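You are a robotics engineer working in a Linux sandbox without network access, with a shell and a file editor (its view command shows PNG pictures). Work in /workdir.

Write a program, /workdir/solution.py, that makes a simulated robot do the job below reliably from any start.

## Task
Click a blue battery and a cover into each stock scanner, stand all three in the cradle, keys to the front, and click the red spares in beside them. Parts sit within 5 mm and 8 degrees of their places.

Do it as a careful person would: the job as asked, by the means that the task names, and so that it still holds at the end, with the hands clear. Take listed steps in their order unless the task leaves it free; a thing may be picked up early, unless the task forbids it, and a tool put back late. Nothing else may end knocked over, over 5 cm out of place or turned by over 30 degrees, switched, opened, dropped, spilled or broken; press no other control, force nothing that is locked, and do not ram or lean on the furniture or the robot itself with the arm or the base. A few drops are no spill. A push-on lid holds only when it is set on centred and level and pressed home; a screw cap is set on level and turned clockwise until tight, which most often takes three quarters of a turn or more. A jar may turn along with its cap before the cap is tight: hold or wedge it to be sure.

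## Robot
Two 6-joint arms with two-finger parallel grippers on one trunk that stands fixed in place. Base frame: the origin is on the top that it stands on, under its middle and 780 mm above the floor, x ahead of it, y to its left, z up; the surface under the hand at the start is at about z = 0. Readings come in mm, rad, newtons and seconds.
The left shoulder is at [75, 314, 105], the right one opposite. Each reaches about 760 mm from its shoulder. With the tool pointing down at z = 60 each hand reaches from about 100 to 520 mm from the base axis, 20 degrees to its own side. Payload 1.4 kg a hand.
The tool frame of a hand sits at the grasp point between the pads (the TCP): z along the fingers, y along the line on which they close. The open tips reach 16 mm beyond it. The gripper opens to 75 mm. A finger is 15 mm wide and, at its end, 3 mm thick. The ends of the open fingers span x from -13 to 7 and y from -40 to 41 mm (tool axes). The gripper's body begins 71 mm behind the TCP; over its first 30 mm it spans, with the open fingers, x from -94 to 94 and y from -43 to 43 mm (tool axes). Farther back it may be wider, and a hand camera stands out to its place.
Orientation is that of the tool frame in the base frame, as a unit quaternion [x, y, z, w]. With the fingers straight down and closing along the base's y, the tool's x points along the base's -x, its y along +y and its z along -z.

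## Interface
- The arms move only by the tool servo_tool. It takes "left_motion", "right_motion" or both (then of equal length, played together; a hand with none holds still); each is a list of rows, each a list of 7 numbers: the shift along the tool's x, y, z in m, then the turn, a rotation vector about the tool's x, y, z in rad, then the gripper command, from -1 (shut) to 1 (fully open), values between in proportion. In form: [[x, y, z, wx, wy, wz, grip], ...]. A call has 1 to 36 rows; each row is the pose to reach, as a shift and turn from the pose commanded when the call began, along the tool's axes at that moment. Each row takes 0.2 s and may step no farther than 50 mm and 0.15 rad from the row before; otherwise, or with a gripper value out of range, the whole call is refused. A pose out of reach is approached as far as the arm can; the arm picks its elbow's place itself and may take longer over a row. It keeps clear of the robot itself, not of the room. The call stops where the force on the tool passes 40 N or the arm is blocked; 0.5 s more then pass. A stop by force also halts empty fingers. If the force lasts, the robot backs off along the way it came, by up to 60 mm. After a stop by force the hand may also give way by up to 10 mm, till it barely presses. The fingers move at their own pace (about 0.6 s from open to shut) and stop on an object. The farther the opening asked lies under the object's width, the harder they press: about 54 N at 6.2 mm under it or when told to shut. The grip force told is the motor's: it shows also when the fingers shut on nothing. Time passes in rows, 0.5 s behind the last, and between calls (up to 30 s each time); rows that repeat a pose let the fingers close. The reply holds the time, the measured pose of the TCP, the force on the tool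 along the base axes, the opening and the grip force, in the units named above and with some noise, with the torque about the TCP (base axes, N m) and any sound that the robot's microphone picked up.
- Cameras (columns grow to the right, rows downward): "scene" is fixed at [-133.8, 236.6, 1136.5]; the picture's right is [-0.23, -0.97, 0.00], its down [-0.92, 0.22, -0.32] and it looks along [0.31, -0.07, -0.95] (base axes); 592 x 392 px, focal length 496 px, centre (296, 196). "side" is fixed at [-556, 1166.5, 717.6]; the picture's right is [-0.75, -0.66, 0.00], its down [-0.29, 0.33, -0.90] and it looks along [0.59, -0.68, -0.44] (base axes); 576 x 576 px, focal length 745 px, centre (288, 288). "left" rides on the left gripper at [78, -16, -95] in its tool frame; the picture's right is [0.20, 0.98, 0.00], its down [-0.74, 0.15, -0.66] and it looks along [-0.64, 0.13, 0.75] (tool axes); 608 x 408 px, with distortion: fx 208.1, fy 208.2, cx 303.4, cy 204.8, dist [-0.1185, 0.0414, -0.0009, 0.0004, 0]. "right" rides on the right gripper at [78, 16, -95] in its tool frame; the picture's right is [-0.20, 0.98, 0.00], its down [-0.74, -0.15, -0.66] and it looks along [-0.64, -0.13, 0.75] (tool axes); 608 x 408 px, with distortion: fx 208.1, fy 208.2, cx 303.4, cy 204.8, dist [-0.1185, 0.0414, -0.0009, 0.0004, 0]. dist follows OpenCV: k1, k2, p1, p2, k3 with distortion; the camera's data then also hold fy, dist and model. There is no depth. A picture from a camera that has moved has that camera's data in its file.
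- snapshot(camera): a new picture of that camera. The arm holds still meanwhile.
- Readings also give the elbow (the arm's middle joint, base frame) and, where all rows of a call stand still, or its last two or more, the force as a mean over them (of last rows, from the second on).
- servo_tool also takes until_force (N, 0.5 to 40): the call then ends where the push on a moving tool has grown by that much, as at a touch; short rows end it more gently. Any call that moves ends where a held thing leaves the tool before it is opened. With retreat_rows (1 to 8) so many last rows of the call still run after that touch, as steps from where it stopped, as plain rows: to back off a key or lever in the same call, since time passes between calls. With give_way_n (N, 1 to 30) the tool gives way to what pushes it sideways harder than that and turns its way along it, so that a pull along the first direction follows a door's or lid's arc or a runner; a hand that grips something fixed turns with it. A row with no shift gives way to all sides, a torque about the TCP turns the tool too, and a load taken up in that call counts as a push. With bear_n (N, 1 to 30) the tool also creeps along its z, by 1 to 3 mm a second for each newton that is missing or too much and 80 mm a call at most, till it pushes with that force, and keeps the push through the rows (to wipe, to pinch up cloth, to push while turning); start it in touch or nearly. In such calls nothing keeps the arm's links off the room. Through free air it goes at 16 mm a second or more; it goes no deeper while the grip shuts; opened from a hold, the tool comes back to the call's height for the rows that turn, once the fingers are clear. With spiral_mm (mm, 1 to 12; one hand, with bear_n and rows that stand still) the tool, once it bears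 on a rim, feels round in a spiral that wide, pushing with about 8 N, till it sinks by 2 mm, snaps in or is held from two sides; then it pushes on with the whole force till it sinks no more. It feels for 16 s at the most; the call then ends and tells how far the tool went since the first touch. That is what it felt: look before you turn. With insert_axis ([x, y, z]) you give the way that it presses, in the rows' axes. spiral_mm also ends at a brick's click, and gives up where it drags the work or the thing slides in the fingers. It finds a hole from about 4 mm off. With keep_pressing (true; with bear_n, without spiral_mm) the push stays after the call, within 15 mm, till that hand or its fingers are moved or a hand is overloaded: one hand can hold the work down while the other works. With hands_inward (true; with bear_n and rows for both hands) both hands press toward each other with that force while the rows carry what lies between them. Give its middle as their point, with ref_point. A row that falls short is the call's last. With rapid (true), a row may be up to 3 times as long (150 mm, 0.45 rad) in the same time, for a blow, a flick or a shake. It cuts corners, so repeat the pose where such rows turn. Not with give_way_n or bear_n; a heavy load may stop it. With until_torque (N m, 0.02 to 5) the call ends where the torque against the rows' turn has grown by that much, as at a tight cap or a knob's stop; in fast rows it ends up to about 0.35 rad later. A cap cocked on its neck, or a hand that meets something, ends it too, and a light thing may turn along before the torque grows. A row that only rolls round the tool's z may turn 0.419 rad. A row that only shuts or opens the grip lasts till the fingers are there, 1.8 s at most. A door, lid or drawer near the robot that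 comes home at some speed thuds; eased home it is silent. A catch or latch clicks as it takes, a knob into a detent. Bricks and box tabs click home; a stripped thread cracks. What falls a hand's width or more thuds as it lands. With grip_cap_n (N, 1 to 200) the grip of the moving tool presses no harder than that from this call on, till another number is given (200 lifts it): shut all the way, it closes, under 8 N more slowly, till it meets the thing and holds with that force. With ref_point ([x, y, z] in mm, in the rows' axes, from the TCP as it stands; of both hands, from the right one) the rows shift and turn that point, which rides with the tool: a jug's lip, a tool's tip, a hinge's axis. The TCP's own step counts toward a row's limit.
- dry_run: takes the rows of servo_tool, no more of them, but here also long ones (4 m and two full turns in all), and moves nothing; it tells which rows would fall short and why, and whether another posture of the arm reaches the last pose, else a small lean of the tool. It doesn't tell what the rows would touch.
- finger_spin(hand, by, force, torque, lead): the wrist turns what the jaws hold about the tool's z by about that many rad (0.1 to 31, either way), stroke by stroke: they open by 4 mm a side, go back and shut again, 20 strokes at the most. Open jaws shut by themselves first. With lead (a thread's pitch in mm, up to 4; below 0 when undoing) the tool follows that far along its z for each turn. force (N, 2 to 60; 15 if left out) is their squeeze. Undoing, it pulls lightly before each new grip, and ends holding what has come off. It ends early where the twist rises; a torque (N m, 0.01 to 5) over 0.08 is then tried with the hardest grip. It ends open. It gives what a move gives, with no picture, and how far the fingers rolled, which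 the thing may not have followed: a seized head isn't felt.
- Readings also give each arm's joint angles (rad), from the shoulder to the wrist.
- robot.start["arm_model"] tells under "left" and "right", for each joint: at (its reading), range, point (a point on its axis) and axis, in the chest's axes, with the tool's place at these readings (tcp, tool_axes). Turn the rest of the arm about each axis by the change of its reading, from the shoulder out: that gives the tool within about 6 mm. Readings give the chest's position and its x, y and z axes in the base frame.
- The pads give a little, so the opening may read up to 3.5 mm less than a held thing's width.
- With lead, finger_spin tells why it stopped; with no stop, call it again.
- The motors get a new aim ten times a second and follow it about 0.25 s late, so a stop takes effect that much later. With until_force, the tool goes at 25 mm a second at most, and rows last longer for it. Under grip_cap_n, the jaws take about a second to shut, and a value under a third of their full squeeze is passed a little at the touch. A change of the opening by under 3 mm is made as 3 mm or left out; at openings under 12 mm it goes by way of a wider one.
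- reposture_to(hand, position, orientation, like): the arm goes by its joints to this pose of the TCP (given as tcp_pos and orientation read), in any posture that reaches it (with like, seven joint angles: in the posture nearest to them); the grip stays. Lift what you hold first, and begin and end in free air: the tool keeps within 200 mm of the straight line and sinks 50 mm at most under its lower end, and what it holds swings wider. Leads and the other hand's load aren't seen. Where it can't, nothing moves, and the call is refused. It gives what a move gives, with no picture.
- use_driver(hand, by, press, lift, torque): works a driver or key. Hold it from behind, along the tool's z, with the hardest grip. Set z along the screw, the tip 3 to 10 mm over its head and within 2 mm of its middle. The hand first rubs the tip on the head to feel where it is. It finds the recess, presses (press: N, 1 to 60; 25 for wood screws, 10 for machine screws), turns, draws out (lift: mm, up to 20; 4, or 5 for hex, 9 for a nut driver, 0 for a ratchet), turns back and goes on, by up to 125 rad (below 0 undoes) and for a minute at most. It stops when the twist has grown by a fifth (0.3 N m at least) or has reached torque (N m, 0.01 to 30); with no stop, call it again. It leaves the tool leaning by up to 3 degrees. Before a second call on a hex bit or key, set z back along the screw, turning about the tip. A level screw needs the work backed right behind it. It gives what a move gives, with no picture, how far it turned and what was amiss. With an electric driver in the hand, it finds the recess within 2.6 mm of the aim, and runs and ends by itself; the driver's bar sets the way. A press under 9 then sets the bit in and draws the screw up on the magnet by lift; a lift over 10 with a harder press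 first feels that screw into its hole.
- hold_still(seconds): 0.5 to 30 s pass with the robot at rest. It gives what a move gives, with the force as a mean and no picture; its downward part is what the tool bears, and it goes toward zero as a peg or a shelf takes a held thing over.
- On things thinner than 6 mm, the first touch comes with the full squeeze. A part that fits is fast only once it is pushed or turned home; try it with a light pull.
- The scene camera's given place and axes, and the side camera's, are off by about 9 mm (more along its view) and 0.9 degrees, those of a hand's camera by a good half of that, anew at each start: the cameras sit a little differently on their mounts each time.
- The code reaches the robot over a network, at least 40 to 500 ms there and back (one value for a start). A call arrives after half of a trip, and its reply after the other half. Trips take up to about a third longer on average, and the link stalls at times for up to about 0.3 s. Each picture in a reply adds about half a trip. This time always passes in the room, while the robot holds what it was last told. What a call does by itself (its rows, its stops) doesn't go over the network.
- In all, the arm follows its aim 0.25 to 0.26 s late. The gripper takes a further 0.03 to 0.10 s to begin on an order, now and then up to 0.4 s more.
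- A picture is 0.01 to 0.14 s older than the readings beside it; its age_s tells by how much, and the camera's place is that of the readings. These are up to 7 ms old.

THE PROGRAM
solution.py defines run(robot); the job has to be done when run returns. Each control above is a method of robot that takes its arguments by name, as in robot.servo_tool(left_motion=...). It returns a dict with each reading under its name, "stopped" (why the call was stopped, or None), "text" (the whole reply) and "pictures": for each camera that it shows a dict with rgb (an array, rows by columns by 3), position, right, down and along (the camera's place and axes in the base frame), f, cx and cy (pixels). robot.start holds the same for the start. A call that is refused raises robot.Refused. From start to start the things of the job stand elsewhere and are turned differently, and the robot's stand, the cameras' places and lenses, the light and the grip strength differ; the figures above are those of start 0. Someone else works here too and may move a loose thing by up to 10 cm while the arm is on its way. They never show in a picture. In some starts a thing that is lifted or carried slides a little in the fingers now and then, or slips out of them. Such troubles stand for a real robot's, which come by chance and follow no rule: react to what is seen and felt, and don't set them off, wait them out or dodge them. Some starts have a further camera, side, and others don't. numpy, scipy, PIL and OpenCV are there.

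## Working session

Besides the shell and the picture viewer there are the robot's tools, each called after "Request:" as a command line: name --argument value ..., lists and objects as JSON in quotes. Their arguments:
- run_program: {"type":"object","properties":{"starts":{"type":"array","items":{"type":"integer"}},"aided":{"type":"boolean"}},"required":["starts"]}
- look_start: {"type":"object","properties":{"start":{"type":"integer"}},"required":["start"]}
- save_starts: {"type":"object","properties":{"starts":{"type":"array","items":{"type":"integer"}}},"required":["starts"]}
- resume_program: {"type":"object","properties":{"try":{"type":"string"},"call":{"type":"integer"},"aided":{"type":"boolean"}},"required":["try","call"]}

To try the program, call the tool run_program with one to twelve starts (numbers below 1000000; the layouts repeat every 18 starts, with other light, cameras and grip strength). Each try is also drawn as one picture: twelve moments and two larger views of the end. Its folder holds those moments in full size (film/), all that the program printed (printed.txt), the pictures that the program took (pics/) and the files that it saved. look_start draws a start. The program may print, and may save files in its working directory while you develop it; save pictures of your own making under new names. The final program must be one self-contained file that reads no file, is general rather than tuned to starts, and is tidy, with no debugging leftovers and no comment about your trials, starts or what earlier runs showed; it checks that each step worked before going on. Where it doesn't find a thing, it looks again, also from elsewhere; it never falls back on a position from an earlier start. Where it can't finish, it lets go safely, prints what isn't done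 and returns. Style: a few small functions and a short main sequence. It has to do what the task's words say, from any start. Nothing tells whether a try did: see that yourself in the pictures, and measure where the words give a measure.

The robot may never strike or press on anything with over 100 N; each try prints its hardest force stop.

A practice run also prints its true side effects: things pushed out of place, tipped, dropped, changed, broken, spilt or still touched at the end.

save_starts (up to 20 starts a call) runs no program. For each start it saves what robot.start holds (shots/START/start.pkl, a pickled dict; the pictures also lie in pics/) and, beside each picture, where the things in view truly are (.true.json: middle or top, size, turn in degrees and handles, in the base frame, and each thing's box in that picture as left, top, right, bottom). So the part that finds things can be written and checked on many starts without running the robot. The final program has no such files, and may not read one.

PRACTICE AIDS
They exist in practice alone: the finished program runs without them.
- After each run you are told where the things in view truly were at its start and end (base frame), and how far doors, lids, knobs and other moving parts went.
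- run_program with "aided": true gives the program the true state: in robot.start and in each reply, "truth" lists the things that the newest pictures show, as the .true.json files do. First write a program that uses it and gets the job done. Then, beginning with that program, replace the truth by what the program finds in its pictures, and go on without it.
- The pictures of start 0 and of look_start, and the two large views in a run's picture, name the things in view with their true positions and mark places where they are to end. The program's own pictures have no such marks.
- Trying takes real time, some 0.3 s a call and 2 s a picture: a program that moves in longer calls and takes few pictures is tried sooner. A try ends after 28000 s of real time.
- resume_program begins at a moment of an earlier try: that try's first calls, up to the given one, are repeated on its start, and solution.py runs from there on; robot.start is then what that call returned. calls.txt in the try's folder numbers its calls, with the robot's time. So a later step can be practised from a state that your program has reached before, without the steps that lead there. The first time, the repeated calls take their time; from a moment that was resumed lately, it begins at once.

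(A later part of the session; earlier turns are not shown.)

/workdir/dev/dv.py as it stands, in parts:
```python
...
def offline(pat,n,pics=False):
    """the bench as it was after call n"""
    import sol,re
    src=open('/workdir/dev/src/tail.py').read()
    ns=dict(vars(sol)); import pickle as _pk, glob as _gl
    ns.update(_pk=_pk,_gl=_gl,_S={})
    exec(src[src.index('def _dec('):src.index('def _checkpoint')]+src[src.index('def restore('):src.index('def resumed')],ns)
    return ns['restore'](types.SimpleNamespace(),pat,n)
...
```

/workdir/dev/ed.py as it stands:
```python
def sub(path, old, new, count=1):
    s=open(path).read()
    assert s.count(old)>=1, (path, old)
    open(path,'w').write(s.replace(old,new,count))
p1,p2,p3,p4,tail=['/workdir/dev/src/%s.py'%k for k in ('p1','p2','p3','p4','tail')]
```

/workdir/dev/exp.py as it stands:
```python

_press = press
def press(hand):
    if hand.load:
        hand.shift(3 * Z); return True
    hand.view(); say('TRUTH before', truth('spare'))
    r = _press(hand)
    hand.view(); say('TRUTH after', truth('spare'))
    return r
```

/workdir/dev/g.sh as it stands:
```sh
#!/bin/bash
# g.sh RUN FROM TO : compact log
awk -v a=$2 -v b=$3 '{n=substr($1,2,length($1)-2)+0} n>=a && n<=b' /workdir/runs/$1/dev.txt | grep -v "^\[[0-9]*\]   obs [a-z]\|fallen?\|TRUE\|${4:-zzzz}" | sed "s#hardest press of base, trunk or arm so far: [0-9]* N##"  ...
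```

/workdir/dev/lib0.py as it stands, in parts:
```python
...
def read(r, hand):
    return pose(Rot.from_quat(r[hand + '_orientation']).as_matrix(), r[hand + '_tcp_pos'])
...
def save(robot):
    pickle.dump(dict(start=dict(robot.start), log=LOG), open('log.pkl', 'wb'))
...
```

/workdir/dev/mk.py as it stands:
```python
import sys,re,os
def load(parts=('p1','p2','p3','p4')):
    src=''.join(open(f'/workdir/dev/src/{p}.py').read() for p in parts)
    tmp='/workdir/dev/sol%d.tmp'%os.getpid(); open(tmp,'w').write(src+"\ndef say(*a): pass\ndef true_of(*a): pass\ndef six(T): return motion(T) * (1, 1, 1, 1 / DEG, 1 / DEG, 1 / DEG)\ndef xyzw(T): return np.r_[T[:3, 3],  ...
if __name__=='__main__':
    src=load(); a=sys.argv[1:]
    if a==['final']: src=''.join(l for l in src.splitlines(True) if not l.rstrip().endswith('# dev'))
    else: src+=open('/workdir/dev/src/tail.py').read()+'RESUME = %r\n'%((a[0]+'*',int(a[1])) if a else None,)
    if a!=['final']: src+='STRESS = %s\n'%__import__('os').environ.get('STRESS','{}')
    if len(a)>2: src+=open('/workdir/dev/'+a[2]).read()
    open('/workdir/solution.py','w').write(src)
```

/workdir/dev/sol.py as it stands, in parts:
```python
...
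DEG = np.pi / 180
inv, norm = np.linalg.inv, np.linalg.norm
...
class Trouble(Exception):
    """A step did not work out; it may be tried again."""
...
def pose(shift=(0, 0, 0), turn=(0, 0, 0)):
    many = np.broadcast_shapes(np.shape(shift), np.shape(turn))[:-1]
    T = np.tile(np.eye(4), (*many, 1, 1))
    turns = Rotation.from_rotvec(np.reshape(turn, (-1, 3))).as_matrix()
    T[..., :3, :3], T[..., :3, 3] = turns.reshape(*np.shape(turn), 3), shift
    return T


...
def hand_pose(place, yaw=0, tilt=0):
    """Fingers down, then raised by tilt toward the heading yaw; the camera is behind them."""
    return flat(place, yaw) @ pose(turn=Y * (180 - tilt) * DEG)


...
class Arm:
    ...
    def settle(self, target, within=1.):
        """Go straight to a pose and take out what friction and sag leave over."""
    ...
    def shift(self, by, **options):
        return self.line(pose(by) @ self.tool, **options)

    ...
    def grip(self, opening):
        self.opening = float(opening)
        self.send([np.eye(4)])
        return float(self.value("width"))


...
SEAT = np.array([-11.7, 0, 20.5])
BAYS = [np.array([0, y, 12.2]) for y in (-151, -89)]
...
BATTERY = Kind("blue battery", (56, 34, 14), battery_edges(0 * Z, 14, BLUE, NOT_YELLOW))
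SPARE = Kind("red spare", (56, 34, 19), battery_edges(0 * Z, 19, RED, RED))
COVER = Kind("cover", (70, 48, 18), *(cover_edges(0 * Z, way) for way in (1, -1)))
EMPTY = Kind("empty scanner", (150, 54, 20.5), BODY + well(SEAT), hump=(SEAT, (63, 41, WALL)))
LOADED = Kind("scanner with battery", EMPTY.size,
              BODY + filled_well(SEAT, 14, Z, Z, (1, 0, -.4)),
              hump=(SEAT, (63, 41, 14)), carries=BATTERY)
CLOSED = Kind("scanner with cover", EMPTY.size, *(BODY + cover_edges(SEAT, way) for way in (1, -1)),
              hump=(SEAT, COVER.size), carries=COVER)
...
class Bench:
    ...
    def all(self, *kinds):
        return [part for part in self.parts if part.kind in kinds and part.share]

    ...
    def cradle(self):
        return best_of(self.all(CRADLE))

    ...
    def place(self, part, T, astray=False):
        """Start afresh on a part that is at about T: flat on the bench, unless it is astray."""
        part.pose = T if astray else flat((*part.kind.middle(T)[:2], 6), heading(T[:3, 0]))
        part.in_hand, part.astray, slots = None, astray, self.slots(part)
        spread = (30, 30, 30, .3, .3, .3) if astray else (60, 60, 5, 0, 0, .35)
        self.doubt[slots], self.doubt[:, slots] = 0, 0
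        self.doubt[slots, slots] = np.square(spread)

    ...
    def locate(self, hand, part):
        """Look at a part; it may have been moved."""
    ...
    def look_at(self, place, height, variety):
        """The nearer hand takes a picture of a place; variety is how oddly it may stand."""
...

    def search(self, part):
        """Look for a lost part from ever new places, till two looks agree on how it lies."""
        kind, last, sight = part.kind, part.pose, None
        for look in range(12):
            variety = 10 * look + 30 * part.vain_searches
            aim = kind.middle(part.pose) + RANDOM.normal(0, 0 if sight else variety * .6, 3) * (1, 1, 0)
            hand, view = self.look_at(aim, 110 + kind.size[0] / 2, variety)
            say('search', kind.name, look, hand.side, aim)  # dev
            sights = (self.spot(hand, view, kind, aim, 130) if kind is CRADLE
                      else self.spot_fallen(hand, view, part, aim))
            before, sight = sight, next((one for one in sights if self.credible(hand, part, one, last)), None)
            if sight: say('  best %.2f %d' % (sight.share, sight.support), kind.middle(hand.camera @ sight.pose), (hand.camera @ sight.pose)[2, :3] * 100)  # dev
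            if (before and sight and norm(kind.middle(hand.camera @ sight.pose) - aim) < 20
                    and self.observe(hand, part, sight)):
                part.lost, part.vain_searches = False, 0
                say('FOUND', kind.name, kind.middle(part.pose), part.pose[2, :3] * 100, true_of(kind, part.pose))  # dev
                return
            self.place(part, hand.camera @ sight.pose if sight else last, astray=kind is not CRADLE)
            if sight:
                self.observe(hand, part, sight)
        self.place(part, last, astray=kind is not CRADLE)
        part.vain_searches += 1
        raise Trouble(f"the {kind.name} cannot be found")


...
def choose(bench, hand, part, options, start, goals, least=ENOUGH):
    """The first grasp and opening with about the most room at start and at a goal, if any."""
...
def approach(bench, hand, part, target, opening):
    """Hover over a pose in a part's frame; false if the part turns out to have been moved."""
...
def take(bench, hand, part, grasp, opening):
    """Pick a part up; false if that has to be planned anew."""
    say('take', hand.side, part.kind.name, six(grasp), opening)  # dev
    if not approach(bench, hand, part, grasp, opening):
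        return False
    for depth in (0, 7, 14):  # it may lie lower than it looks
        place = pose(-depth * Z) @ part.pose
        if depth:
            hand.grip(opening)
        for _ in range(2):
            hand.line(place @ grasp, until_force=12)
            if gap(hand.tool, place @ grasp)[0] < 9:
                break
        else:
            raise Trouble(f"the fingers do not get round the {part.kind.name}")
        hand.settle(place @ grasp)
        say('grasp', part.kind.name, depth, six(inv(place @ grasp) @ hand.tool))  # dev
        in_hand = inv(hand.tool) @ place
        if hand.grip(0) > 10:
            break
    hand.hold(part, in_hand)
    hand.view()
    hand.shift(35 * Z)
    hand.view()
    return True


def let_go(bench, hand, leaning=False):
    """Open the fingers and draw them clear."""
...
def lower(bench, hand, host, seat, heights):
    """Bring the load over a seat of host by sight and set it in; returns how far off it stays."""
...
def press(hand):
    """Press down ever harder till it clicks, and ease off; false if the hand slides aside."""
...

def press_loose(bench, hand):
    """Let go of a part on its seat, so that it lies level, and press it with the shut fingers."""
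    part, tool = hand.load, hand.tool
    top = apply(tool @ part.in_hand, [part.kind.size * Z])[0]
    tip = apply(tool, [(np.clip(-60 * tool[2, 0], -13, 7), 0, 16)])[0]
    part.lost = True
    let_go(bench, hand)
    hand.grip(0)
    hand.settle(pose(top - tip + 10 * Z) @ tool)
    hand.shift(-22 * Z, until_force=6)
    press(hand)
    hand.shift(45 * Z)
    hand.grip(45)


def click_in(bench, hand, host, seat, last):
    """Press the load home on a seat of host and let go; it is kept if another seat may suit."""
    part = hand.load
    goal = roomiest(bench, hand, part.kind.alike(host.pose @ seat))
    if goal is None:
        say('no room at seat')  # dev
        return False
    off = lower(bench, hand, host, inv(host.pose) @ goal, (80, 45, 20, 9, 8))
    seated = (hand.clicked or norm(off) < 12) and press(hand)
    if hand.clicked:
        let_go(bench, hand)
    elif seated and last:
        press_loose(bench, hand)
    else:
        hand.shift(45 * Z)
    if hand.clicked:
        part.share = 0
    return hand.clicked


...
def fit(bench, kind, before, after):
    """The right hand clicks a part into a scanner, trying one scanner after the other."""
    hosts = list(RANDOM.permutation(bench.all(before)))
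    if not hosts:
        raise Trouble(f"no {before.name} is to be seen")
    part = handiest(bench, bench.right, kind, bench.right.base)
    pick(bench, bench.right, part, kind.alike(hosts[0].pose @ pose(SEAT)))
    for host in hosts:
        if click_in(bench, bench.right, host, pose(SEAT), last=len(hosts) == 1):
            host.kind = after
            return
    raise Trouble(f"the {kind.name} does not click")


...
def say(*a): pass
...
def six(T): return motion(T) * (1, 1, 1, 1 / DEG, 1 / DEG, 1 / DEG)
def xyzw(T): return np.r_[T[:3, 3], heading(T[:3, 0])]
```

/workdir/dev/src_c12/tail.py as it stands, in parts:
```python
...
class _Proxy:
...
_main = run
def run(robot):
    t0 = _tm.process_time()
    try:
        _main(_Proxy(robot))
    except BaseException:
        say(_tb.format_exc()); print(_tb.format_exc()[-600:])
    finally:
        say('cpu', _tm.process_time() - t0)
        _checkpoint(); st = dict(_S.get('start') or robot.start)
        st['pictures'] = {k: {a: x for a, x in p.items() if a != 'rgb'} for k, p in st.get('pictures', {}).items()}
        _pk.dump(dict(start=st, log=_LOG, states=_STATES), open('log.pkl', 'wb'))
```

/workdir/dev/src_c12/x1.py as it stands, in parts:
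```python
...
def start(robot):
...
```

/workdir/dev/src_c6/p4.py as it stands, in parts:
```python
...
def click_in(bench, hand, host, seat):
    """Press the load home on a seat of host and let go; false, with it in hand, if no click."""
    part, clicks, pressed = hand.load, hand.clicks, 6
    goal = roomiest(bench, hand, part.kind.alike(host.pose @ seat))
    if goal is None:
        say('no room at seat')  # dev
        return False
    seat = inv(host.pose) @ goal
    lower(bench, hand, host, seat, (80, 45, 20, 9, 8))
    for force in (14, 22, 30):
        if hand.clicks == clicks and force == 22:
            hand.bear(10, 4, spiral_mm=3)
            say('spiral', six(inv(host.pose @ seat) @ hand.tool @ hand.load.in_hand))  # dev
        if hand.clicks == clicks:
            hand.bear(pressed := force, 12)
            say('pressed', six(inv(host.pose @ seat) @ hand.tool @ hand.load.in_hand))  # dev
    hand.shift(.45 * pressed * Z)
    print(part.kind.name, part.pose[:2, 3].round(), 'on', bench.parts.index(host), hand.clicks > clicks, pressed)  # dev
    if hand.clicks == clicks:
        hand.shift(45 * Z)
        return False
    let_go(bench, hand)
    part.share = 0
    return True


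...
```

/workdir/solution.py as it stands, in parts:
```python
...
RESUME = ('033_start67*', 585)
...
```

Request:
resume_program --try "033_start67" --call 585 --aided true

```text
start 67: the program ran to its end; ended at 1022 s after 0 calls; force stops 0; side effects: none; picture: runs/034_start67/film.png
truly, at the start (base frame, mm): stock scanner middle [425.0, 535.0, 21.0], turned -88.0 degrees; stock scanner middle [423.0, 635.0, 21.0], turned -93.0 degrees; stock scanner middle [242.0, 568.0, 21.0], turned 150.0 degrees; scanner battery middle [217.0, -160.0, 15.0], turned -87.0 degrees; scanner battery middle [219.0, -240.0, 15.0], turned -94.0 degrees; scanner battery middle [299.0, -160.0, 15.0], turned -88.0 degrees; spare battery middle [301.0, -240.0, 18.0], turned -92.0 degrees; spare battery middle [381.0, -160.0, 18.0], turned -85.0 degrees; battery cover middle [381.0, -245.0, 17.0], turned -90.0 degrees; battery cover middle [450.0, -157.0, 17.0], turned -179.0 degrees; battery cover middle [469.0, -245.0, 17.0], turned -90.0 degrees; rubber stamp middle [250.0, -320.0, 39.0], turned -90.0 degrees; price checker middle [612.0, -345.0, 104.0], turned -90.0 degrees; scanner cradle middle [243.0, 270.0, 30.0], turned -90.0 degrees; block of goods-in forms middle [265.0, -460.0, 5.0], turned -90.0 degrees; ticket printer switch middle [525.0, -524.0, 103.0], slid to 0.0 (shut 0.0, open 14.0)
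truly, at the end (base frame, mm): stock scanner middle [247.0, 330.0, 95.0], turned -91.0 degrees; stock scanner middle [246.0, 256.0, 95.0], turned -90.0 degrees; stock scanner middle [250.0, 404.0, 95.0], turned -90.0 degrees; scanner battery middle [262.0, 330.0, 107.0], turned 89.0 degrees; scanner battery middle [265.0, 404.0, 106.0], turned 90.0 degrees; spare battery middle [243.0, 120.0, 30.0], turned -90.0 degrees; spare battery middle [381.0, -160.0, 18.0], turned -85.0 degrees; battery cover middle [264.0, 330.0, 107.0], turned 89.0 degrees; battery cover middle [262.0, 255.0, 107.0], turned 90.0 degrees; battery cover middle [267.0, 404.0, 106.0], turned 90.0 degrees; kit board middle [345.0, 200.0, 4.0], turned -90.0 degrees; scanner cradle middle [243.0, 270.0, 30.0], turned -90.0 degrees; leaflet middle [424.0, 248.0, 133.0], turned -89.0 degrees; lab beaker middle [395.0, 725.0, 48.0], turned -180.0 degrees; conditioner bottle middle [591.0, 126.0, 161.0], turned -89.0 degrees; conditioner bottle middle [588.0, 241.0, 161.0], turned -93.0 degrees
truly, parts that move: ticket printer switch slides from 0 (shut) to 14 (open) mm: 0 at the start, 0 to 0 on the way, 0 at the end; flip lid turns from 0 (shut) to 165 (open) degrees: -0 at the start, -0 to -0 on the way, -0 at the end; flip lid turns from 0 (shut) to 165 (open) degrees: -0 at the start, -0 to -0 on the way, -0 at the end; kitchen scale tare button slides from 0 (shut) to 2 (open) mm: -0 at the start, -0 to -0 on the way, -0 at the end; flip lid turns from 0 (shut) to 165 (open) degrees: 0 at the start, 0 to 0 on the way, 0 at the end; flip lid turns from 0 (shut) to 165 (open) degrees: 0 at the start, 0 to 0 on the way, 0 at the end; flip lid turns from 0 (shut) to 165 (open) degrees: 0 at the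 start, 0 to 0 on the way, 0 at the end; top drawer unit drawer slides from 0 (shut) to 455 (open) mm: 0 at the start, 0 to 0 on the way, 0 at the end
ot)
  File "solution.py", line 1697, in _bench_init
    _init(self, robot); _S['bench'] = self
    ~~~~~^^^^^^^^^^^^^
  File "solution.py", line 857, in __init__
    self.hands = self.left, self.right = [Hand(robot, side, reply) for side in ("left", "right")]
                                          ~~~~^^^^^^^^^^^^^^^^^^^^
  File "solution.py", line 778, in __init__
    super().__init__(robot, side, reply)
    ~~~~~~~~~~~~~~~~^^^^^^^^^^^^^^^^^^^^
  File "solution.py", line 142, in __init__
    camera = robot.start["pictures"][side]
             ~~~~~~~~~~~~~~~~~~~~~~~^^^^^^
KeyError: 'left'
```

```bash
cd /workdir/dev; export PYTHONPATH=.:$PYTHONPATH OMP_NUM_THREADS=1; cat > e.py <<'EOF'
from ed import *
sub(tail, "        _main(_Proxy(robot))\n", """        proxy = _Proxy(robot)
        if RESUME: proxy.start = _pk.load(open(sorted(_gl.glob('/workdir/runs/' + RESUME[0] + '/log.pkl'))[-1], 'rb'))['start']
        _main(proxy)
""")
EOF
python3 e.py; python3 mk.py 033_start67 585 exp.py
```

```text
(no output)
```

Request:
resume_program --try "033_start67" --call 585 --aided true

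```text
start 67: the program ran to its end; ended at 1217 s after 114 calls; force stops 1, the hardest at 40 N; side effects: none; picture: runs/035_start67/film.png
truly, at the start (base frame, mm): stock scanner middle [425.0, 535.0, 21.0], turned -88.0 degrees; stock scanner middle [423.0, 635.0, 21.0], turned -93.0 degrees; stock scanner middle [242.0, 568.0, 21.0], turned 150.0 degrees; scanner battery middle [217.0, -160.0, 15.0], turned -87.0 degrees; scanner battery middle [219.0, -240.0, 15.0], turned -94.0 degrees; scanner battery middle [299.0, -160.0, 15.0], turned -88.0 degrees; spare battery middle [301.0, -240.0, 18.0], turned -92.0 degrees; spare battery middle [381.0, -160.0, 18.0], turned -85.0 degrees; battery cover middle [381.0, -245.0, 17.0], turned -90.0 degrees; battery cover middle [450.0, -157.0, 17.0], turned -179.0 degrees; battery cover middle [469.0, -245.0, 17.0], turned -90.0 degrees; rubber stamp middle [250.0, -320.0, 39.0], turned -90.0 degrees; price checker middle [612.0, -345.0, 104.0], turned -90.0 degrees; scanner cradle middle [243.0, 270.0, 30.0], turned -90.0 degrees; block of goods-in forms middle [265.0, -460.0, 5.0], turned -90.0 degrees; ticket printer switch middle [525.0, -524.0, 103.0], slid to 0.0 (shut 0.0, open 14.0)
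truly, at the end (base frame, mm): stock scanner middle [245.0, 330.0, 95.0], turned -91.0 degrees; stock scanner middle [246.0, 254.0, 95.0], turned -90.0 degrees; stock scanner middle [250.0, 404.0, 95.0], turned -90.0 degrees; spare battery middle [243.0, 120.0, 30.0], turned -90.0 degrees; spare battery middle [243.0, 182.0, 30.0], turned -90.0 degrees; battery cover middle [262.0, 330.0, 107.0], turned 89.0 degrees; battery cover middle [262.0, 254.0, 107.0], turned 90.0 degrees; battery cover middle [267.0, 404.0, 106.0], turned 90.0 degrees; rubber stamp middle [250.0, -320.0, 39.0], turned -90.0 degrees; block of goods-in forms middle [265.0, -460.0, 5.0], turned -90.0 degrees; scanner cradle middle [243.0, 270.0, 30.0], turned -90.0 degrees; price checker switch middle [610.0, -338.0, 210.0], slid to 0.0 (shut 0.0, open 14.0); price checker middle [612.0, -345.0, 104.0], turned -90.0 degrees; ticket printer switch middle [525.0, -524.0, 103.0], slid to 0.0 (shut 0.0, open 14.0); lab beaker middle [395.0, 725.0, 48.0], turned -180.0 degrees; kit board middle [345.0, 200.0, 4.0], turned -90.0 degrees
truly, parts that move: ticket printer switch slides from 0 (shut) to 14 (open) mm: 0 at the start, 0 to 0 on the way, 0 at the end; flip lid turns from 0 (shut) to 165 (open) degrees: -0 at the start, -0 to -0 on the way, 0 at the end; price checker switch slides from 0 (shut) to 14 (open) mm: 0 at the start, 0 to 0 on the way, 0 at the end
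None False 14
add_spare: the red spare does not click
None True 22
All done.
```

```bash
cd /workdir; grep "STEP\|take\|TRU\|over\|touch\|spiral\|pressed\|TROUBLE\|snap\|leant\|until_force" runs/035_start67/dev.txt | cut -c1-200
```

```text
[585] STEP add_spare
[585] take right red spare [  0.    0.   26.8 107.3 107.3 -33.8] 67.0
[595]     right t=1038 {'until_force': 12} p [383.8, -150.4, 37.1] F [0.4, -0.3, 0.3] w 66.7 | 
[608] TRUE red spare true-est [-0.1 -0.8 -0.2] tilt 2 dyaw 0 est [ 1.9  2.3 40.5  0.6  0.2 -0.2]
[614] TRUE red spare true-est [ 0.3  0.1 -0.2] tilt 1 dyaw 0 est [ 0.3  1.1 18.5 -0.1 -0.4 -0.1]
[620] TRUE red spare true-est [ 0.2  1.  -0.7] tilt 1 dyaw 0 est [-0.8  1.   8.  -0.3  0.   0.5]
[625] over [-0.  -0.1  7.7  0.1  0.  -0.2]
[626]     right t=1076 {'until_force': 6} p [239.8, 198.8, 63.9] F [-0.5, -1.4, -1.6] w 55.2 | stopped in row 2 (right hand): TOUCH
[626] touch [-0.5 -0.8  5.2 -0.1  0.2 -0.1]
[627]     right t=1093 {'bear_n': 8, 'spiral_mm': 4} p [238.8, 199.1, 61.1] F [3.6, -0.9, 5.9] w 55.2 | the right tool went since the first touch: [0.7, -1.2, -2.0]
[627] spiral [-1.5 -1.6  2.7 -1.5  4.2  0.3]
[634]     right t=1102 {'until_force': 6} p [234.9, 196.4, 71.1] F [0.1, 0.5, -0.4] w 0.0 | stopped in row 2 (right hand): TOUCH
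[635] TRUTH before [('battery', [243.0, 120.0, 30.0], -90.0, 0), ('battery', [243.0, 182.0, 31.0], -90.0, 0)]
[636] pressed 14 [  3.4  17.4 -11.8] [ 0.7 -4.7 -1. ]
[638] TRUTH after [('battery', [243.0, 120.0, 30.0], -90.0, 0), ('battery', [243.0, 181.0, 31.0], -90.0, 1)]
[640] TROUBLE the red spare does not click
[641] STEP add_spare
[647] take right red spare [  0.    0.   26.8 107.3 107.3 -33.8] 67.0
[657]     right t=1162 {'until_force': 12} p [238.3, 199.2, 60.8] F [-0.2, -1.5, -0.4] w 66.7 | 
[666] TRUE red spare true-est [ 0.5  0.  -1.1] tilt 1 dyaw 0 est [-1.5  0.  43.4 -0.1  0.2  0.5]
[672] TRUE red spare true-est [ 0.3  0.6 -0.5] tilt 1 dyaw 0 est [ 0.3 -0.4 19.8  0.1 -0.2  0.2]
[678] TRUE red spare true-est [-0.3  0.1 -0.5] tilt 1 dyaw -1 est [-0.3  0.1  8.8 -0.4 -0.3  0.1]
[679] over [ 0.3  0.1  7.9 -0.2 -0.3  0.1]
[680]     right t=1186 {'until_force': 6} p [238.2, 200.2, 60.9] F [-0.3, -1.3, -0.1] w 55.0 | stopped in row 2 (right hand): TOUCH
[680] touch [ 1.6 -1.5  2.1 -0.6 -0.1  0.2]
[690]     right t=1199 {'until_force': 6} p [239.5, 208.3, 90.8] F [-1.0, -2.9, 2.4] w 0.0 | stopped in row 2 (right hand): TOUCH
[691] TRUTH before [('battery', [243.0, 120.0, 30.0], -90.0, 0), ('battery', [243.0, 182.0, 31.0], -90.0, 0)]
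[692] pressed 14 [  0.4   0.  -22.6] [ 0.1 -0.1 -0. ]
[693]     right t=1204 {'bear_n': 22} p [241.2, 218.8, 56.3] F [-0.5, -3.3, 3.1] w 0.0 | heard: snap / stopped in row 8 (right hand): the force on the tool passed its limit at 40 N (the readings are f
[693] pressed 22 [  1.6  10.3 -34.1] [ 0.4 -3.7  0.3]
[695] TRUTH after [('battery', [243.0, 120.0, 30.0], -90.0, 0), ('battery', [243.0, 182.0, 30.0], -90.0, 0)]
[696]     right t=1207 {} p [240.0, 216.5, 107.4] F [-0.1, -0.4, -0.6] w 0.0 | heard: snap
[697] STEP clear_away
```

```bash
cd /workdir/dev; export PYTHONPATH=.:$PYTHONPATH OMP_NUM_THREADS=1; cat > e.py <<'EOF'
from ed import *
s=open(p4).read(); a=s.index("def press_loose"); b=s.index("def click_in")
open(p4,'w').write(s[:a]+'''def press_loose(bench, part):
    """Press on a part that lies loose on its seat, with the shut fingers of an upright hand."""
    for tilt, hand in itertools.product((0, 12), bench.hands[::-1]):
        touches = [(hand_pose(part.kind.size * Z, yaw, tilt) @ pose(turn=X * roll * DEG) @ pose(-16 * Z), 20)
                   for roll, yaw in itertools.product((0, 10, -10), (0, 90, 180, -90))]
        if touch := choose(bench, hand, part, touches, part.pose, [part.pose]):
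            say('press loose', hand.side, six(touch[0]))  # dev
            if not approach(bench, hand, part, touch[0], 45):
                break
            hand.grip(0)
            hand.settle(pose(6 * Z) @ part.pose @ touch[0])
            hand.clicked = False
            hand.shift(-14 * Z, until_force=6)
            press(hand)
            hand.shift(45 * Z)
            return hand.clicked
    return False


'''+s[b:])
sub(p4, '''    if hand.clicked:
        let_go(bench, hand)
    elif seated and last:
        press_loose(bench, hand)
    else:
        hand.shift(45 * Z)
    if hand.clicked:
        part.share = 0
    return hand.clicked
''', '''    if not (hand.clicked or seated and last):
        hand.shift(45 * Z)
        return False
    let_go(bench, hand)
    bench.place(part, goal, astray=True)
    if hand.clicked or press_loose(bench, part):
        part.share = 0
    return not part.share
''')
sub(p4, '''    off = lower(bench, hand, host, inv(host.pose) @ goal, (80, 45, 20, 9, 8))
''','''    seat = inv(host.pose) @ goal
    off = lower(bench, hand, host, seat, (80, 45, 20, 9, 8))
''')
sub(p4, "bench.place(part, goal, astray=True)", "bench.place(part, host.pose @ seat, astray=True)")
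EOF
python3 e.py; cat > t84.py <<'EOF'
from dv import *
import sol,sys
sol.say=lambda *a:print('   ',*a); sol.approach=lambda *a:False
for pat,n in (('033_start67',585),('033_start73',570)):
    b=offline(pat,n); part=b.all(SPARE)[0]; b.right.load=None
    for bay in BAYS:
        b.in_cradle=b.in_cradle[:3]+[(SPARE,pose(BAYS[0]))]*(bay is BAYS[1])
        b.place(part,b.cradle.pose@pose(bay),True); print(pat,bay); press_loose(b,part)
b=offline('033_start67',300); part=b.all(COVER)[0]; b.right.load=None
for host in b.all(LOADED,CLOSED):
    host.kind=LOADED; b.place(part,host.pose@pose(SEAT),True); print(host.pose[:3,3]); press_loose(b,part)
EOF
timeout 200 python3 t84.py; python3 mk.py 033_start67 585 exp.py
```

```text
033_start67 [   0.  -151.    12.2]
    press loose right [   0.   -0.   35. -180.    0.    0.]
033_start67 [  0.  -89.   12.2]
    press loose right [   0.     -2.78   34.76 -170.      0.      0.  ]
033_start73 [   0.  -151.    12.2]
    press loose right [ -0.   0.  35.   0. 180.   0.]
033_start73 [  0.  -89.   12.2]
    press loose right [   0.     -2.78   34.76 -170.      0.      0.  ]
[202.48  -7.12   8.94]
    press loose right [  -0.     -0.     34.   -127.28  127.28    0.  ]
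[281.41  -9.45   9.54]
    press loose right [  -0.     -0.     34.   -127.28  127.28    0.  ]
[127.95  -6.96   2.54]
    press loose right [   0.   -0.   34. -180.    0.    0.]
```

Request:
resume_program --try "033_start67" --call 585 --aided true

```text
start 67: the program ran to its end; ended at 1153 s after 82 calls; force stops 0; side effects: none; picture: runs/036_start67/film.png
truly, at the start (base frame, mm): stock scanner middle [425.0, 535.0, 21.0], turned -88.0 degrees; stock scanner middle [423.0, 635.0, 21.0], turned -93.0 degrees; stock scanner middle [242.0, 568.0, 21.0], turned 150.0 degrees; scanner battery middle [217.0, -160.0, 15.0], turned -87.0 degrees; scanner battery middle [219.0, -240.0, 15.0], turned -94.0 degrees; scanner battery middle [299.0, -160.0, 15.0], turned -88.0 degrees; spare battery middle [301.0, -240.0, 18.0], turned -92.0 degrees; spare battery middle [381.0, -160.0, 18.0], turned -85.0 degrees; battery cover middle [381.0, -245.0, 17.0], turned -90.0 degrees; battery cover middle [450.0, -157.0, 17.0], turned -179.0 degrees; battery cover middle [469.0, -245.0, 17.0], turned -90.0 degrees; rubber stamp middle [250.0, -320.0, 39.0], turned -90.0 degrees; price checker middle [612.0, -345.0, 104.0], turned -90.0 degrees; scanner cradle middle [243.0, 270.0, 30.0], turned -90.0 degrees; block of goods-in forms middle [265.0, -460.0, 5.0], turned -90.0 degrees; ticket printer switch middle [525.0, -524.0, 103.0], slid to 0.0 (shut 0.0, open 14.0)
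truly, at the end (base frame, mm): stock scanner middle [247.0, 330.0, 95.0], turned -91.0 degrees; stock scanner middle [246.0, 256.0, 95.0], turned -90.0 degrees; stock scanner middle [250.0, 404.0, 95.0], turned -90.0 degrees; spare battery middle [243.0, 120.0, 30.0], turned -90.0 degrees; spare battery middle [243.0, 182.0, 30.0], turned -90.0 degrees; battery cover middle [264.0, 330.0, 107.0], turned 89.0 degrees; battery cover middle [262.0, 256.0, 107.0], turned 90.0 degrees; battery cover middle [267.0, 404.0, 106.0], turned 90.0 degrees; rubber stamp middle [250.0, -320.0, 39.0], turned -90.0 degrees; block of goods-in forms middle [265.0, -460.0, 5.0], turned -90.0 degrees; scanner cradle middle [243.0, 270.0, 30.0], turned -90.0 degrees; price checker middle [612.0, -345.0, 104.0], turned -90.0 degrees; ticket printer switch middle [525.0, -524.0, 103.0], slid to 0.0 (shut 0.0, open 14.0); lab beaker middle [395.0, 725.0, 48.0], turned -180.0 degrees; kit board middle [345.0, 200.0, 4.0], turned -90.0 degrees; leaflet middle [424.0, 248.0, 133.0], turned -89.0 degrees
truly, parts that move: ticket printer switch slides from 0 (shut) to 14 (open) mm: 0 at the start, 0 to 0 on the way, 0 at the end; flip lid turns from 0 (shut) to 165 (open) degrees: -0 at the start, -0 to -0 on the way, -0 at the end; flip lid turns from 0 (shut) to 165 (open) degrees: -0 at the start, -0 to -0 on the way, -0 at the end; flip lid turns from 0 (shut) to 165 (open) degrees: -0 at the start, -0 to -0 on the way, -0 at the end; price checker switch slides from 0 (shut) to 14 (open) mm: 0 at the start, 0 to 0 on the way, 0 at the end
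add_spare: the red spare is not in the fingers
None True 22
All done.
```

```bash
cd /workdir; grep "STEP\|take\|TRUTH\|over\|touch\|spiral\|press\|TROUBLE\|snap\|leant\|until_force\|bear_n\|locate\|track red" runs/036_start67/dev.txt | cut -c1-200
```

```text
[585] STEP add_spare
[585] take right red spare [  0.    0.   26.8 107.3 107.3 -33.8] 67.0
[588] locate red spare 0.88 72
[590] track red spare 0.67
[592]     right t=1035 {'until_force': 12} p [382.9, -150.4, 36.8] F [-0.1, -0.5, 0.2] w 66.7 | 
[596] TROUBLE the red spare is not in the fingers
[598] STEP add_spare
[603] take right red spare [  0.    0.   26.8 107.3 107.3 -33.8] 67.0
[608] locate red spare 0.91 76
[610] track red spare 0.83
[612]     right t=1073 {'until_force': 12} p [382.6, -145.0, 37.7] F [-0.5, -0.6, 0.8] w 67.0 | 
[619] locate cradle 0.59 71
[642] over [-0.   0.6  7.4  0.1  0.   0.1]
[643]     right t=1109 {'until_force': 6} p [238.5, 199.6, 59.8] F [1.1, -0.7, 2.1] w 55.0 | stopped in row 2 (right hand): TOUCH
[643] touch [-0.  -0.9  1.  -0.3  0.1  0. ]
[646] press loose right [ -0.    2.8  34.8   0.  179.3 -15.7]
[650] locate red spare 0.73 56
[653] track red spare 0.77
[658]     right t=1130 {'until_force': 6} p [233.5, 194.2, 68.5] F [-0.6, -1.2, -0.2] w 0.0 | stopped in row 1 (right hand): TOUCH
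[659] TRUTH before [('battery', [243.0, 120.0, 30.0], -90.0, 0), ('battery', [243.0, 182.0, 31.0], -90.0, 0)]
[660]     right t=1134 {'bear_n': 14} p [233.3, 194.9, 64.6] F [-2.7, -2.5, 14.0] w 0.0 | 
[660] pressed 14 [-0.2  0.5 -3.9] [ 0.2  0.7 -0.1]
[661]     right t=1136 {'bear_n': 22} p [232.9, 193.8, 62.5] F [-3.4, -3.7, 22.2] w 0.0 | heard: snap
[661] pressed 22 [-0.6 -0.6 -6. ] [ 0.4  0.9 -0.1]
[663] TRUTH after [('battery', [243.0, 120.0, 30.0], -90.0, 0), ('battery', [243.0, 182.0, 30.0], -90.0, 0)]
[664] STEP clear_away
```

```bash
cd /workdir; cp -r dev/src/* dev/src_c12/; awk '{d=$2-t; t=$2; if($1>=235&&$1<=440) printf "%s%s ", ($1%10==0?"["$1"]":""), ($4=="snapshot"?"P":sprintf("%.0f",d))}' runs/032_start73/calls.txt; echo; cd dev; n=$(grep "no free way" ../runs/033_start75/dev.txt | head -1 | tr -d '[]' | cut -d' ' -f1); W=170 ./g.sh 033_start75 $((n-45)) $((n+14)) "calibrate\|inhand"; grep -l "do not get round" ../runs/*/dev.txt | tr '\n' ' '
```

```text
1 1 P 1 1 [240]1 2 3 1 1 2 7 1 P 2 [250]1 1 P 1 1 2 1 2 P 2 [260]P 7 P 2 1 1 P 2 1 P [270]2 1 1 1 1 P 2 1 1 1 [280]2 3 17 3 3 1 2 2 P 2 [290]1 1 1 1 P 2 1 P 1 1 [300]1 1 1 P 1 1 2 3 1 1 [310]2 6 1 P 2 P 1 2 1 2 [320]2 1 P 2 1 P 1 2 1 2 [330]1 1 P 2 P 1 1 2 1 2 [340]2 1 P 2 1 1 1 P 1 1 [350]2 1 2 2 1 P 2 P 1 2 [360]1 2 2 1 P 2 1 1 1 P [370]1 2 1 1 1 1 1 2 P 2 [380]P 7 P 2 1 P 2 1 1 P [390]2 1 1 1 1 P 2 1 2 3 [400]1 1 2 6 1 P 4 1 P 1 [410]1 1 P 1 1 1 2 1 2 P [420]2 P 7 P 2 1 1 1 1 P [430]2 1 1 1 1 P 2 1 P 1 [440]2 
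[76] grasp empty scanner 0 [ 0.1 -0.2 -0.2  0.1  0.1 -0.1]
[87]     left t=194 {'until_force': 8} p [199.3, -3.2, 26.4] F [0.2, 1.6, 1.0] w 53.6 | stopped in row 3 (left hand): TOUCH
[87] put [201.3 -12.9   7.3 -89.1] [  0.   0. 100.] [-0.1 -0.2 -4.5 -0.3  0.   0. ]
[90] locate empty scanner 0.80 152
[90] STEP lay_out
[90] slide left drags [-91.1  28.1   0. ] [-27.8   5.   36.    0.  165.    0. ]
[95] locate empty scanner 0.98 165
[97] track empty scanner 0.96
[100]     left t=219 {'until_force': 5} p [399.5, 547.1, 50.7] F [-0.9, -0.9, 0.0] w 0.0 | stopped in row 2 (left hand): TOUCH
[101] slide end [-63.1  32.4   5.3  -0.2  -5.6  -0.2]
[104] locate empty scanner 0.98 171
[104] take left empty scanner [  0.   0.  18.   0. 180.   0.] 65.0
[107] locate empty scanner 1.00 180
[110] track empty scanner 0.98
[116] grasp empty scanner 0 [ 0.6 -0.4 -0.  -0.   0.2 -0. ]
[120] TROUBLE the left arm has no free way
[121] STEP lay_out
[130]     left t=269 {'until_force': 8} p [280.6, -21.4, 27.3] F [0.2, 0.1, -1.5] w 53.6 | stopped in row 4 (left hand): TOUCH
[130] put [279.3 -11.7   7.3 -89.1] [  0.   0. 100.] [-1.1 -0.4 -2.4  0.  -0.   0.3]
[133] locate empty scanner 1.00 180
[133] STEP lay_out
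[133] slide left drags [-91.7 -26.2   0. ] [-27.8  -5.   36.    0.  165.    0. ]
../runs/026_start18/dev.txt ../runs/028_start47/dev.txt 
```

```bash
cd /workdir; cat > solution.py <<'EOF'
from PIL import Image
def run(robot):
    print(robot.start['text'][:1500])
    for cam in ('right', 'scene'):
        r = robot.snapshot(camera=cam)
        Image.fromarray(r['pictures'][cam]['rgb']).save(f'my_{cam}.png')
    print([(t['name'], t['centre'], t.get('yaw'), t.get('tilt')) for t in r['truth'] if 'cover' in t['name']])
EOF
```

```text
(no output)
```

Request:
resume_program --try "032_start73" --call 318 --aided true

```text
start 73: the program ran to its end; ended at 561 s after 2 calls; force stops 0; side effects: cover is still touched; picture: runs/037_start73/film.png
truly, at the start (base frame, mm): stock scanner middle [425.0, 485.0, 21.0], turned -88.0 degrees; stock scanner middle [423.0, 585.0, 21.0], turned -93.0 degrees; stock scanner middle [207.0, 516.0, 21.0], turned 53.0 degrees; scanner battery middle [217.0, -210.0, 15.0], turned -87.0 degrees; scanner battery middle [219.0, -290.0, 15.0], turned -94.0 degrees; scanner battery middle [281.0, -229.0, 15.0], turned 8.0 degrees; spare battery middle [301.0, -290.0, 18.0], turned -92.0 degrees; spare battery middle [381.0, -210.0, 18.0], turned -85.0 degrees; battery cover middle [381.0, -295.0, 17.0], turned -90.0 degrees; battery cover middle [467.0, -212.0, 17.0], turned -90.0 degrees; battery cover middle [469.0, -295.0, 17.0], turned -90.0 degrees; scanner cradle middle [243.0, 220.0, 30.0], turned -90.0 degrees; leaflet middle [430.0, 224.0, 133.0], turned -89.0 degrees; kit board middle [345.0, 150.0, 4.0], turned -90.0 degrees; rubber stamp middle [250.0, -370.0, 39.0], turned -90.0 degrees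; price checker middle [612.0, -395.0, 104.0], turned -90.0 degrees
truly, at the end (base frame, mm): stock scanner middle [284.0, -59.0, 21.0], turned 180.0 degrees; stock scanner middle [130.0, -56.0, 13.0], turned 180.0 degrees; stock scanner middle [209.0, -59.0, 21.0], turned 180.0 degrees; scanner battery middle [209.0, -47.0, 35.0], turned 0.0 degrees; scanner battery middle [130.0, -44.0, 27.0], turned 0.0 degrees; scanner battery middle [284.0, -47.0, 35.0], turned 0.0 degrees; spare battery middle [301.0, -290.0, 18.0], turned -92.0 degrees; spare battery middle [381.0, -210.0, 18.0], turned -85.0 degrees; battery cover middle [284.0, -47.0, 37.0], turned 0.0 degrees; battery cover middle [455.0, -239.0, 17.0], turned -93.0 degrees; battery cover middle [469.0, -295.0, 17.0], turned -90.0 degrees; price checker middle [612.0, -395.0, 104.0], turned -90.0 degrees; shampoo bottle middle [655.0, -231.0, 160.0], turned -88.0 degrees; rubber stamp middle [250.0, -370.0, 39.0], turned -90.0 degrees; price checker switch middle [610.0, -388.0, 210.0], slid to 0.0 (shut 0.0, open 14.0); shampoo bottle middle [655.0, -157.0, 160.0], turned -92.0 degrees
truly, parts that move: price checker switch slides from 0 (shut) to 14 (open) mm: 0 at the start, 0 to 0 on the way, 0 at the end; flip lid turns from 0 (shut) to 165 (open) degrees: -0 at the start, -0 to -0 on the way, -0 at the end; flip lid turns from 0 (shut) to 165 (open) degrees: -0 at the start, -0 to -0 on the way, -0 at the end; kitchen scale tare button slides from 0 (shut) to 2 (open) mm: -0 at the start, -0 to -0 on the way, -0 at the end; flip lid turns from 0 (shut) to 165 (open) degrees: 0 at the start, 0 to 0 on the way, 0 at the end
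time_s: 560.4
left_tcp_pos: [161.3, 511.7, 150.8]
left_orientation: [-0.552, 0.828, 0.049, 0.08]
left_ft_force: [-0.3, 0.1, -0.6]
left_torque: [0.02, 0.03, -0.01]
left_width: 65.6
left_grip_force: 0.1
left_joint angles: [-1.131, -0.145, 0.0, 1.841, 1.257, 1.573, 0.045]
left_elbow: [52.0, 284.1, 366.0]
right_tcp_pos: [472.2, -295.0, 42.9]
right_orientation: [0.008, 0.984, 0.008, 0.175]
right_ft_force: [-3.5, -0.1, 2.7]
right_torque: [0.11, 0.02, 0.02]
right_width: 59.6
right_grip_force: 0.1
right_joint angles: [0.005, 0.415, 0.0, 1.649, 0.724, 1.559, 0.024]
right_elbow: [186.0, -298.9, 347.1]
right joints allow a turn about the tool's z of: [2.094, -2.094]
chest position: [-0.1, -0.1, 104.9]
chest axes: [[1.0, 0.0, 0.0], [0.0, 1.0, 0.0], [0.0, 0.0, 1.0]]
stopped in row 1 (right hand): the force on the tool changed by as much as was asked; the commanded pose now lies on the row's line, as far along as the tool got
[('battery cover', [284.0, -47.0, 37.0], 0.0, 0), ('battery cover', [455.0, -239.0, 17.0], -93.0, 0), ('battery cover', [469.0, -295.0, 17.0], -90.0, 0)]
```

```bash
cd /workdir/dev; PYTHONPATH=.:$PYTHONPATH python3 mk.py; ls ../runs/037*
```

```text
calls.txt
film
film.png
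my_right.png
my_scene.png
pics
printed.txt
solution.py
```

View /workdir/runs/037_start73/my_right.png

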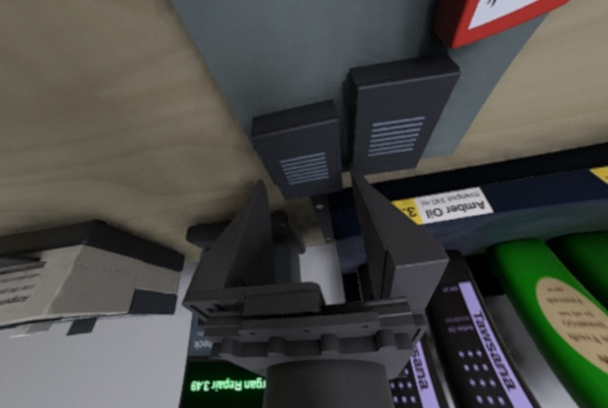

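```bash
cd /workdir; tail -3 solution.py | cut -c1-100
```

```text
        _pk.dump(dict(start=st, log=_LOG, states=_STATES), open('log.pkl', 'wb'))
RESUME = None
STRESS = {}
```

```bash
cd /workdir/dev; export PYTHONPATH=.:$PYTHONPATH OMP_NUM_THREADS=1; cat > e.py <<'EOF'
from ed import *
sub(p3, '''    def search(self, part):''', '''    def look_round(self, part):
        """Look again at the parts round one; another may have been moved against it."""
        hand, _ = self.look_at(part.pose[:3, 3], 150, 0)
        for other in self.all(BATTERY, SPARE, COVER, EMPTY, LOADED, CLOSED):
            if other.in_hand is None and norm((other.pose - part.pose)[:2, 3]) < 180:
                with contextlib.suppress(Trouble):
                    self.locate(hand, other)

    def search(self, part):''')
sub(p4, '''        else:
            raise Trouble(f"the fingers do not get round''', '''        else:
            hand.shift(45 * Z)
            bench.look_round(part)
            raise Trouble(f"the fingers do not get round''')
sub(p4, "last=len(hosts) == 1", "last=host is hosts[-1]")
EOF
python3 e.py; cat > exp.py <<'EOF'

_press = press
def press(hand):
    if hand.load and hand.load.kind is COVER and _S.get('loose', 0) < 4:
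        hand.shift(3 * Z); return True
    _S['loose'] = _S.get('loose', 0) + (not hand.load)
    return _press(hand)
_take = take
def take(bench, hand, part, *a):
    if not _S.get('looked'):
        _S['looked'] = True
        other = max(bench.all(COVER), key=lambda p: p.pose[1, 3]); say('shift map of', xyzw(other.pose)); other.pose = pose((-10, 45, 0)) @ other.pose
        bench.look_round(part)
        for p in bench.parts: say('MAP', p.kind.name, xyzw(p.pose), '%.2f' % p.share, p.lost)
        return False
    return _take(bench, hand, part, *a)
EOF
grep "STEP" ../runs/033_start67/dev.txt | tr '\n' ' '
```

```text
[0] STEP explore [17] STEP lay_out [61] STEP lay_out [99] STEP lay_out [139] STEP fit [180] STEP fit [223] STEP fit [240] STEP fit [286] STEP fit [318] STEP fit [376] STEP fit [411] STEP stand [454] STEP stand [501] STEP stand [547] STEP add_spare [585] STEP add_spare [624] STEP add_spare [659] STEP add_spare [698] STEP clear_away 
```

```bash
cd /workdir/dev; ls; cat exp.py; wc -l src/*.py; cat mk.py
```

```text
ba0.py
dv.py
e.py
e1.py
e2.py
e3.py
e4.py
e40.py
e41.py
e5.py
e6.py
e7.py
ed.py
errs.pkl
exp.py
g.sh
lib0.py
mk.py
mounts.pkl
old8.py
sol.py
src
src_c10
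src_c11
src_c12
src_c2
src_c3
src_c4
src_c5
src_c6
src_c7
src_c8
src_c9
t1.py
t10.py
t11.py
t12.py
t13.py
t14.py
t15.py
t16.py
t17.py
t18.py
t19.py
t2.py
t20.py
t21.py
t22.py
t23.py
t24.py
t25.py
t26.py
t27.py
t28.py
t29.py
t3.py
t30.py
t31.py
t32.py
t33.py
t34.py
t35.py
t36.py
t37.py
t38.py
t39.py
t4.py
t40.py
t41.py
t42.py
t43.py
t44.py
t45.py
t46.py
t47.py
t48.py
t49.py
t5.py
t50.py
t51.py
t52.py
t53.py
t54.py
t55.py
t56.py
t57.py
t58.py
t59.py
t6.py
t60.py
t61.py
t62.py
t63.py
t64.py
t65.py
t66.py
t67.py
t68.py
t69.py
t7.py
t70.py
t71.py
t72.py
t73.py
t74.py
t75.py
t76.py
t77.py
t78.py
t79.py
t8.py
t80.py
t81.py
t82.py
t83.py
t84.py
t9.py
tr.py
vis0.py

_press = press
def press(hand):
    if hand.load and hand.load.kind is COVER and _S.get('loose', 0) < 4:
        hand.shift(3 * Z); return True
    _S['loose'] = _S.get('loose', 0) + (not hand.load)
    return _press(hand)
_take = take
def take(bench, hand, part, *a):
    if not _S.get('looked'):
        _S['looked'] = True
        other = max(bench.all(COVER), key=lambda p: p.pose[1, 3]); say('shift map of', xyzw(other.pose)); other.pose = pose((-10, 45, 0)) @ other.pose
        bench.look_round(part)
        for p in bench.parts: say('MAP', p.kind.name, xyzw(p.pose), '%.2f' % p.share, p.lost)
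        return False
    return _take(bench, hand, part, *a)
  366 src/p1.py
  379 src/p2.py
  365 src/p3.py
  537 src/p4.py
  126 src/tail.py
  109 src/x1.py
   34 src/x2.py
   30 src/x3.py
 1946 total
import sys,re,os
def load(parts=('p1','p2','p3','p4')):
    src=''.join(open(f'/workdir/dev/src/{p}.py').read() for p in parts)
    tmp='/workdir/dev/sol%d.tmp'%os.getpid(); open(tmp,'w').write(src+"\ndef say(*a): pass\ndef true_of(*a): pass\ndef six(T): return motion(T) * (1, 1, 1, 1 / DEG, 1 / DEG, 1 / DEG)\ndef xyzw(T): return np.r_[T[:3, 3], heading(T[:3, 0])]\n"); os.replace(tmp,'/workdir/dev/sol.py'); return src
if __name__=='__main__':
    src=load(); a=sys.argv[1:]
    if a==['final']: src=''.join(l for l in src.splitlines(True) if not l.rstrip().endswith('# dev'))
    else: src+=open('/workdir/dev/src/tail.py').read()+'RESUME = %r\n'%((a[0]+'*',int(a[1])) if a else None,)
    if a!=['final']: src+='STRESS = %s\n'%__import__('os').environ.get('STRESS','{}')
    if len(a)>2: src+=open('/workdir/dev/'+a[2]).read()
    open('/workdir/solution.py','w').write(src)
```

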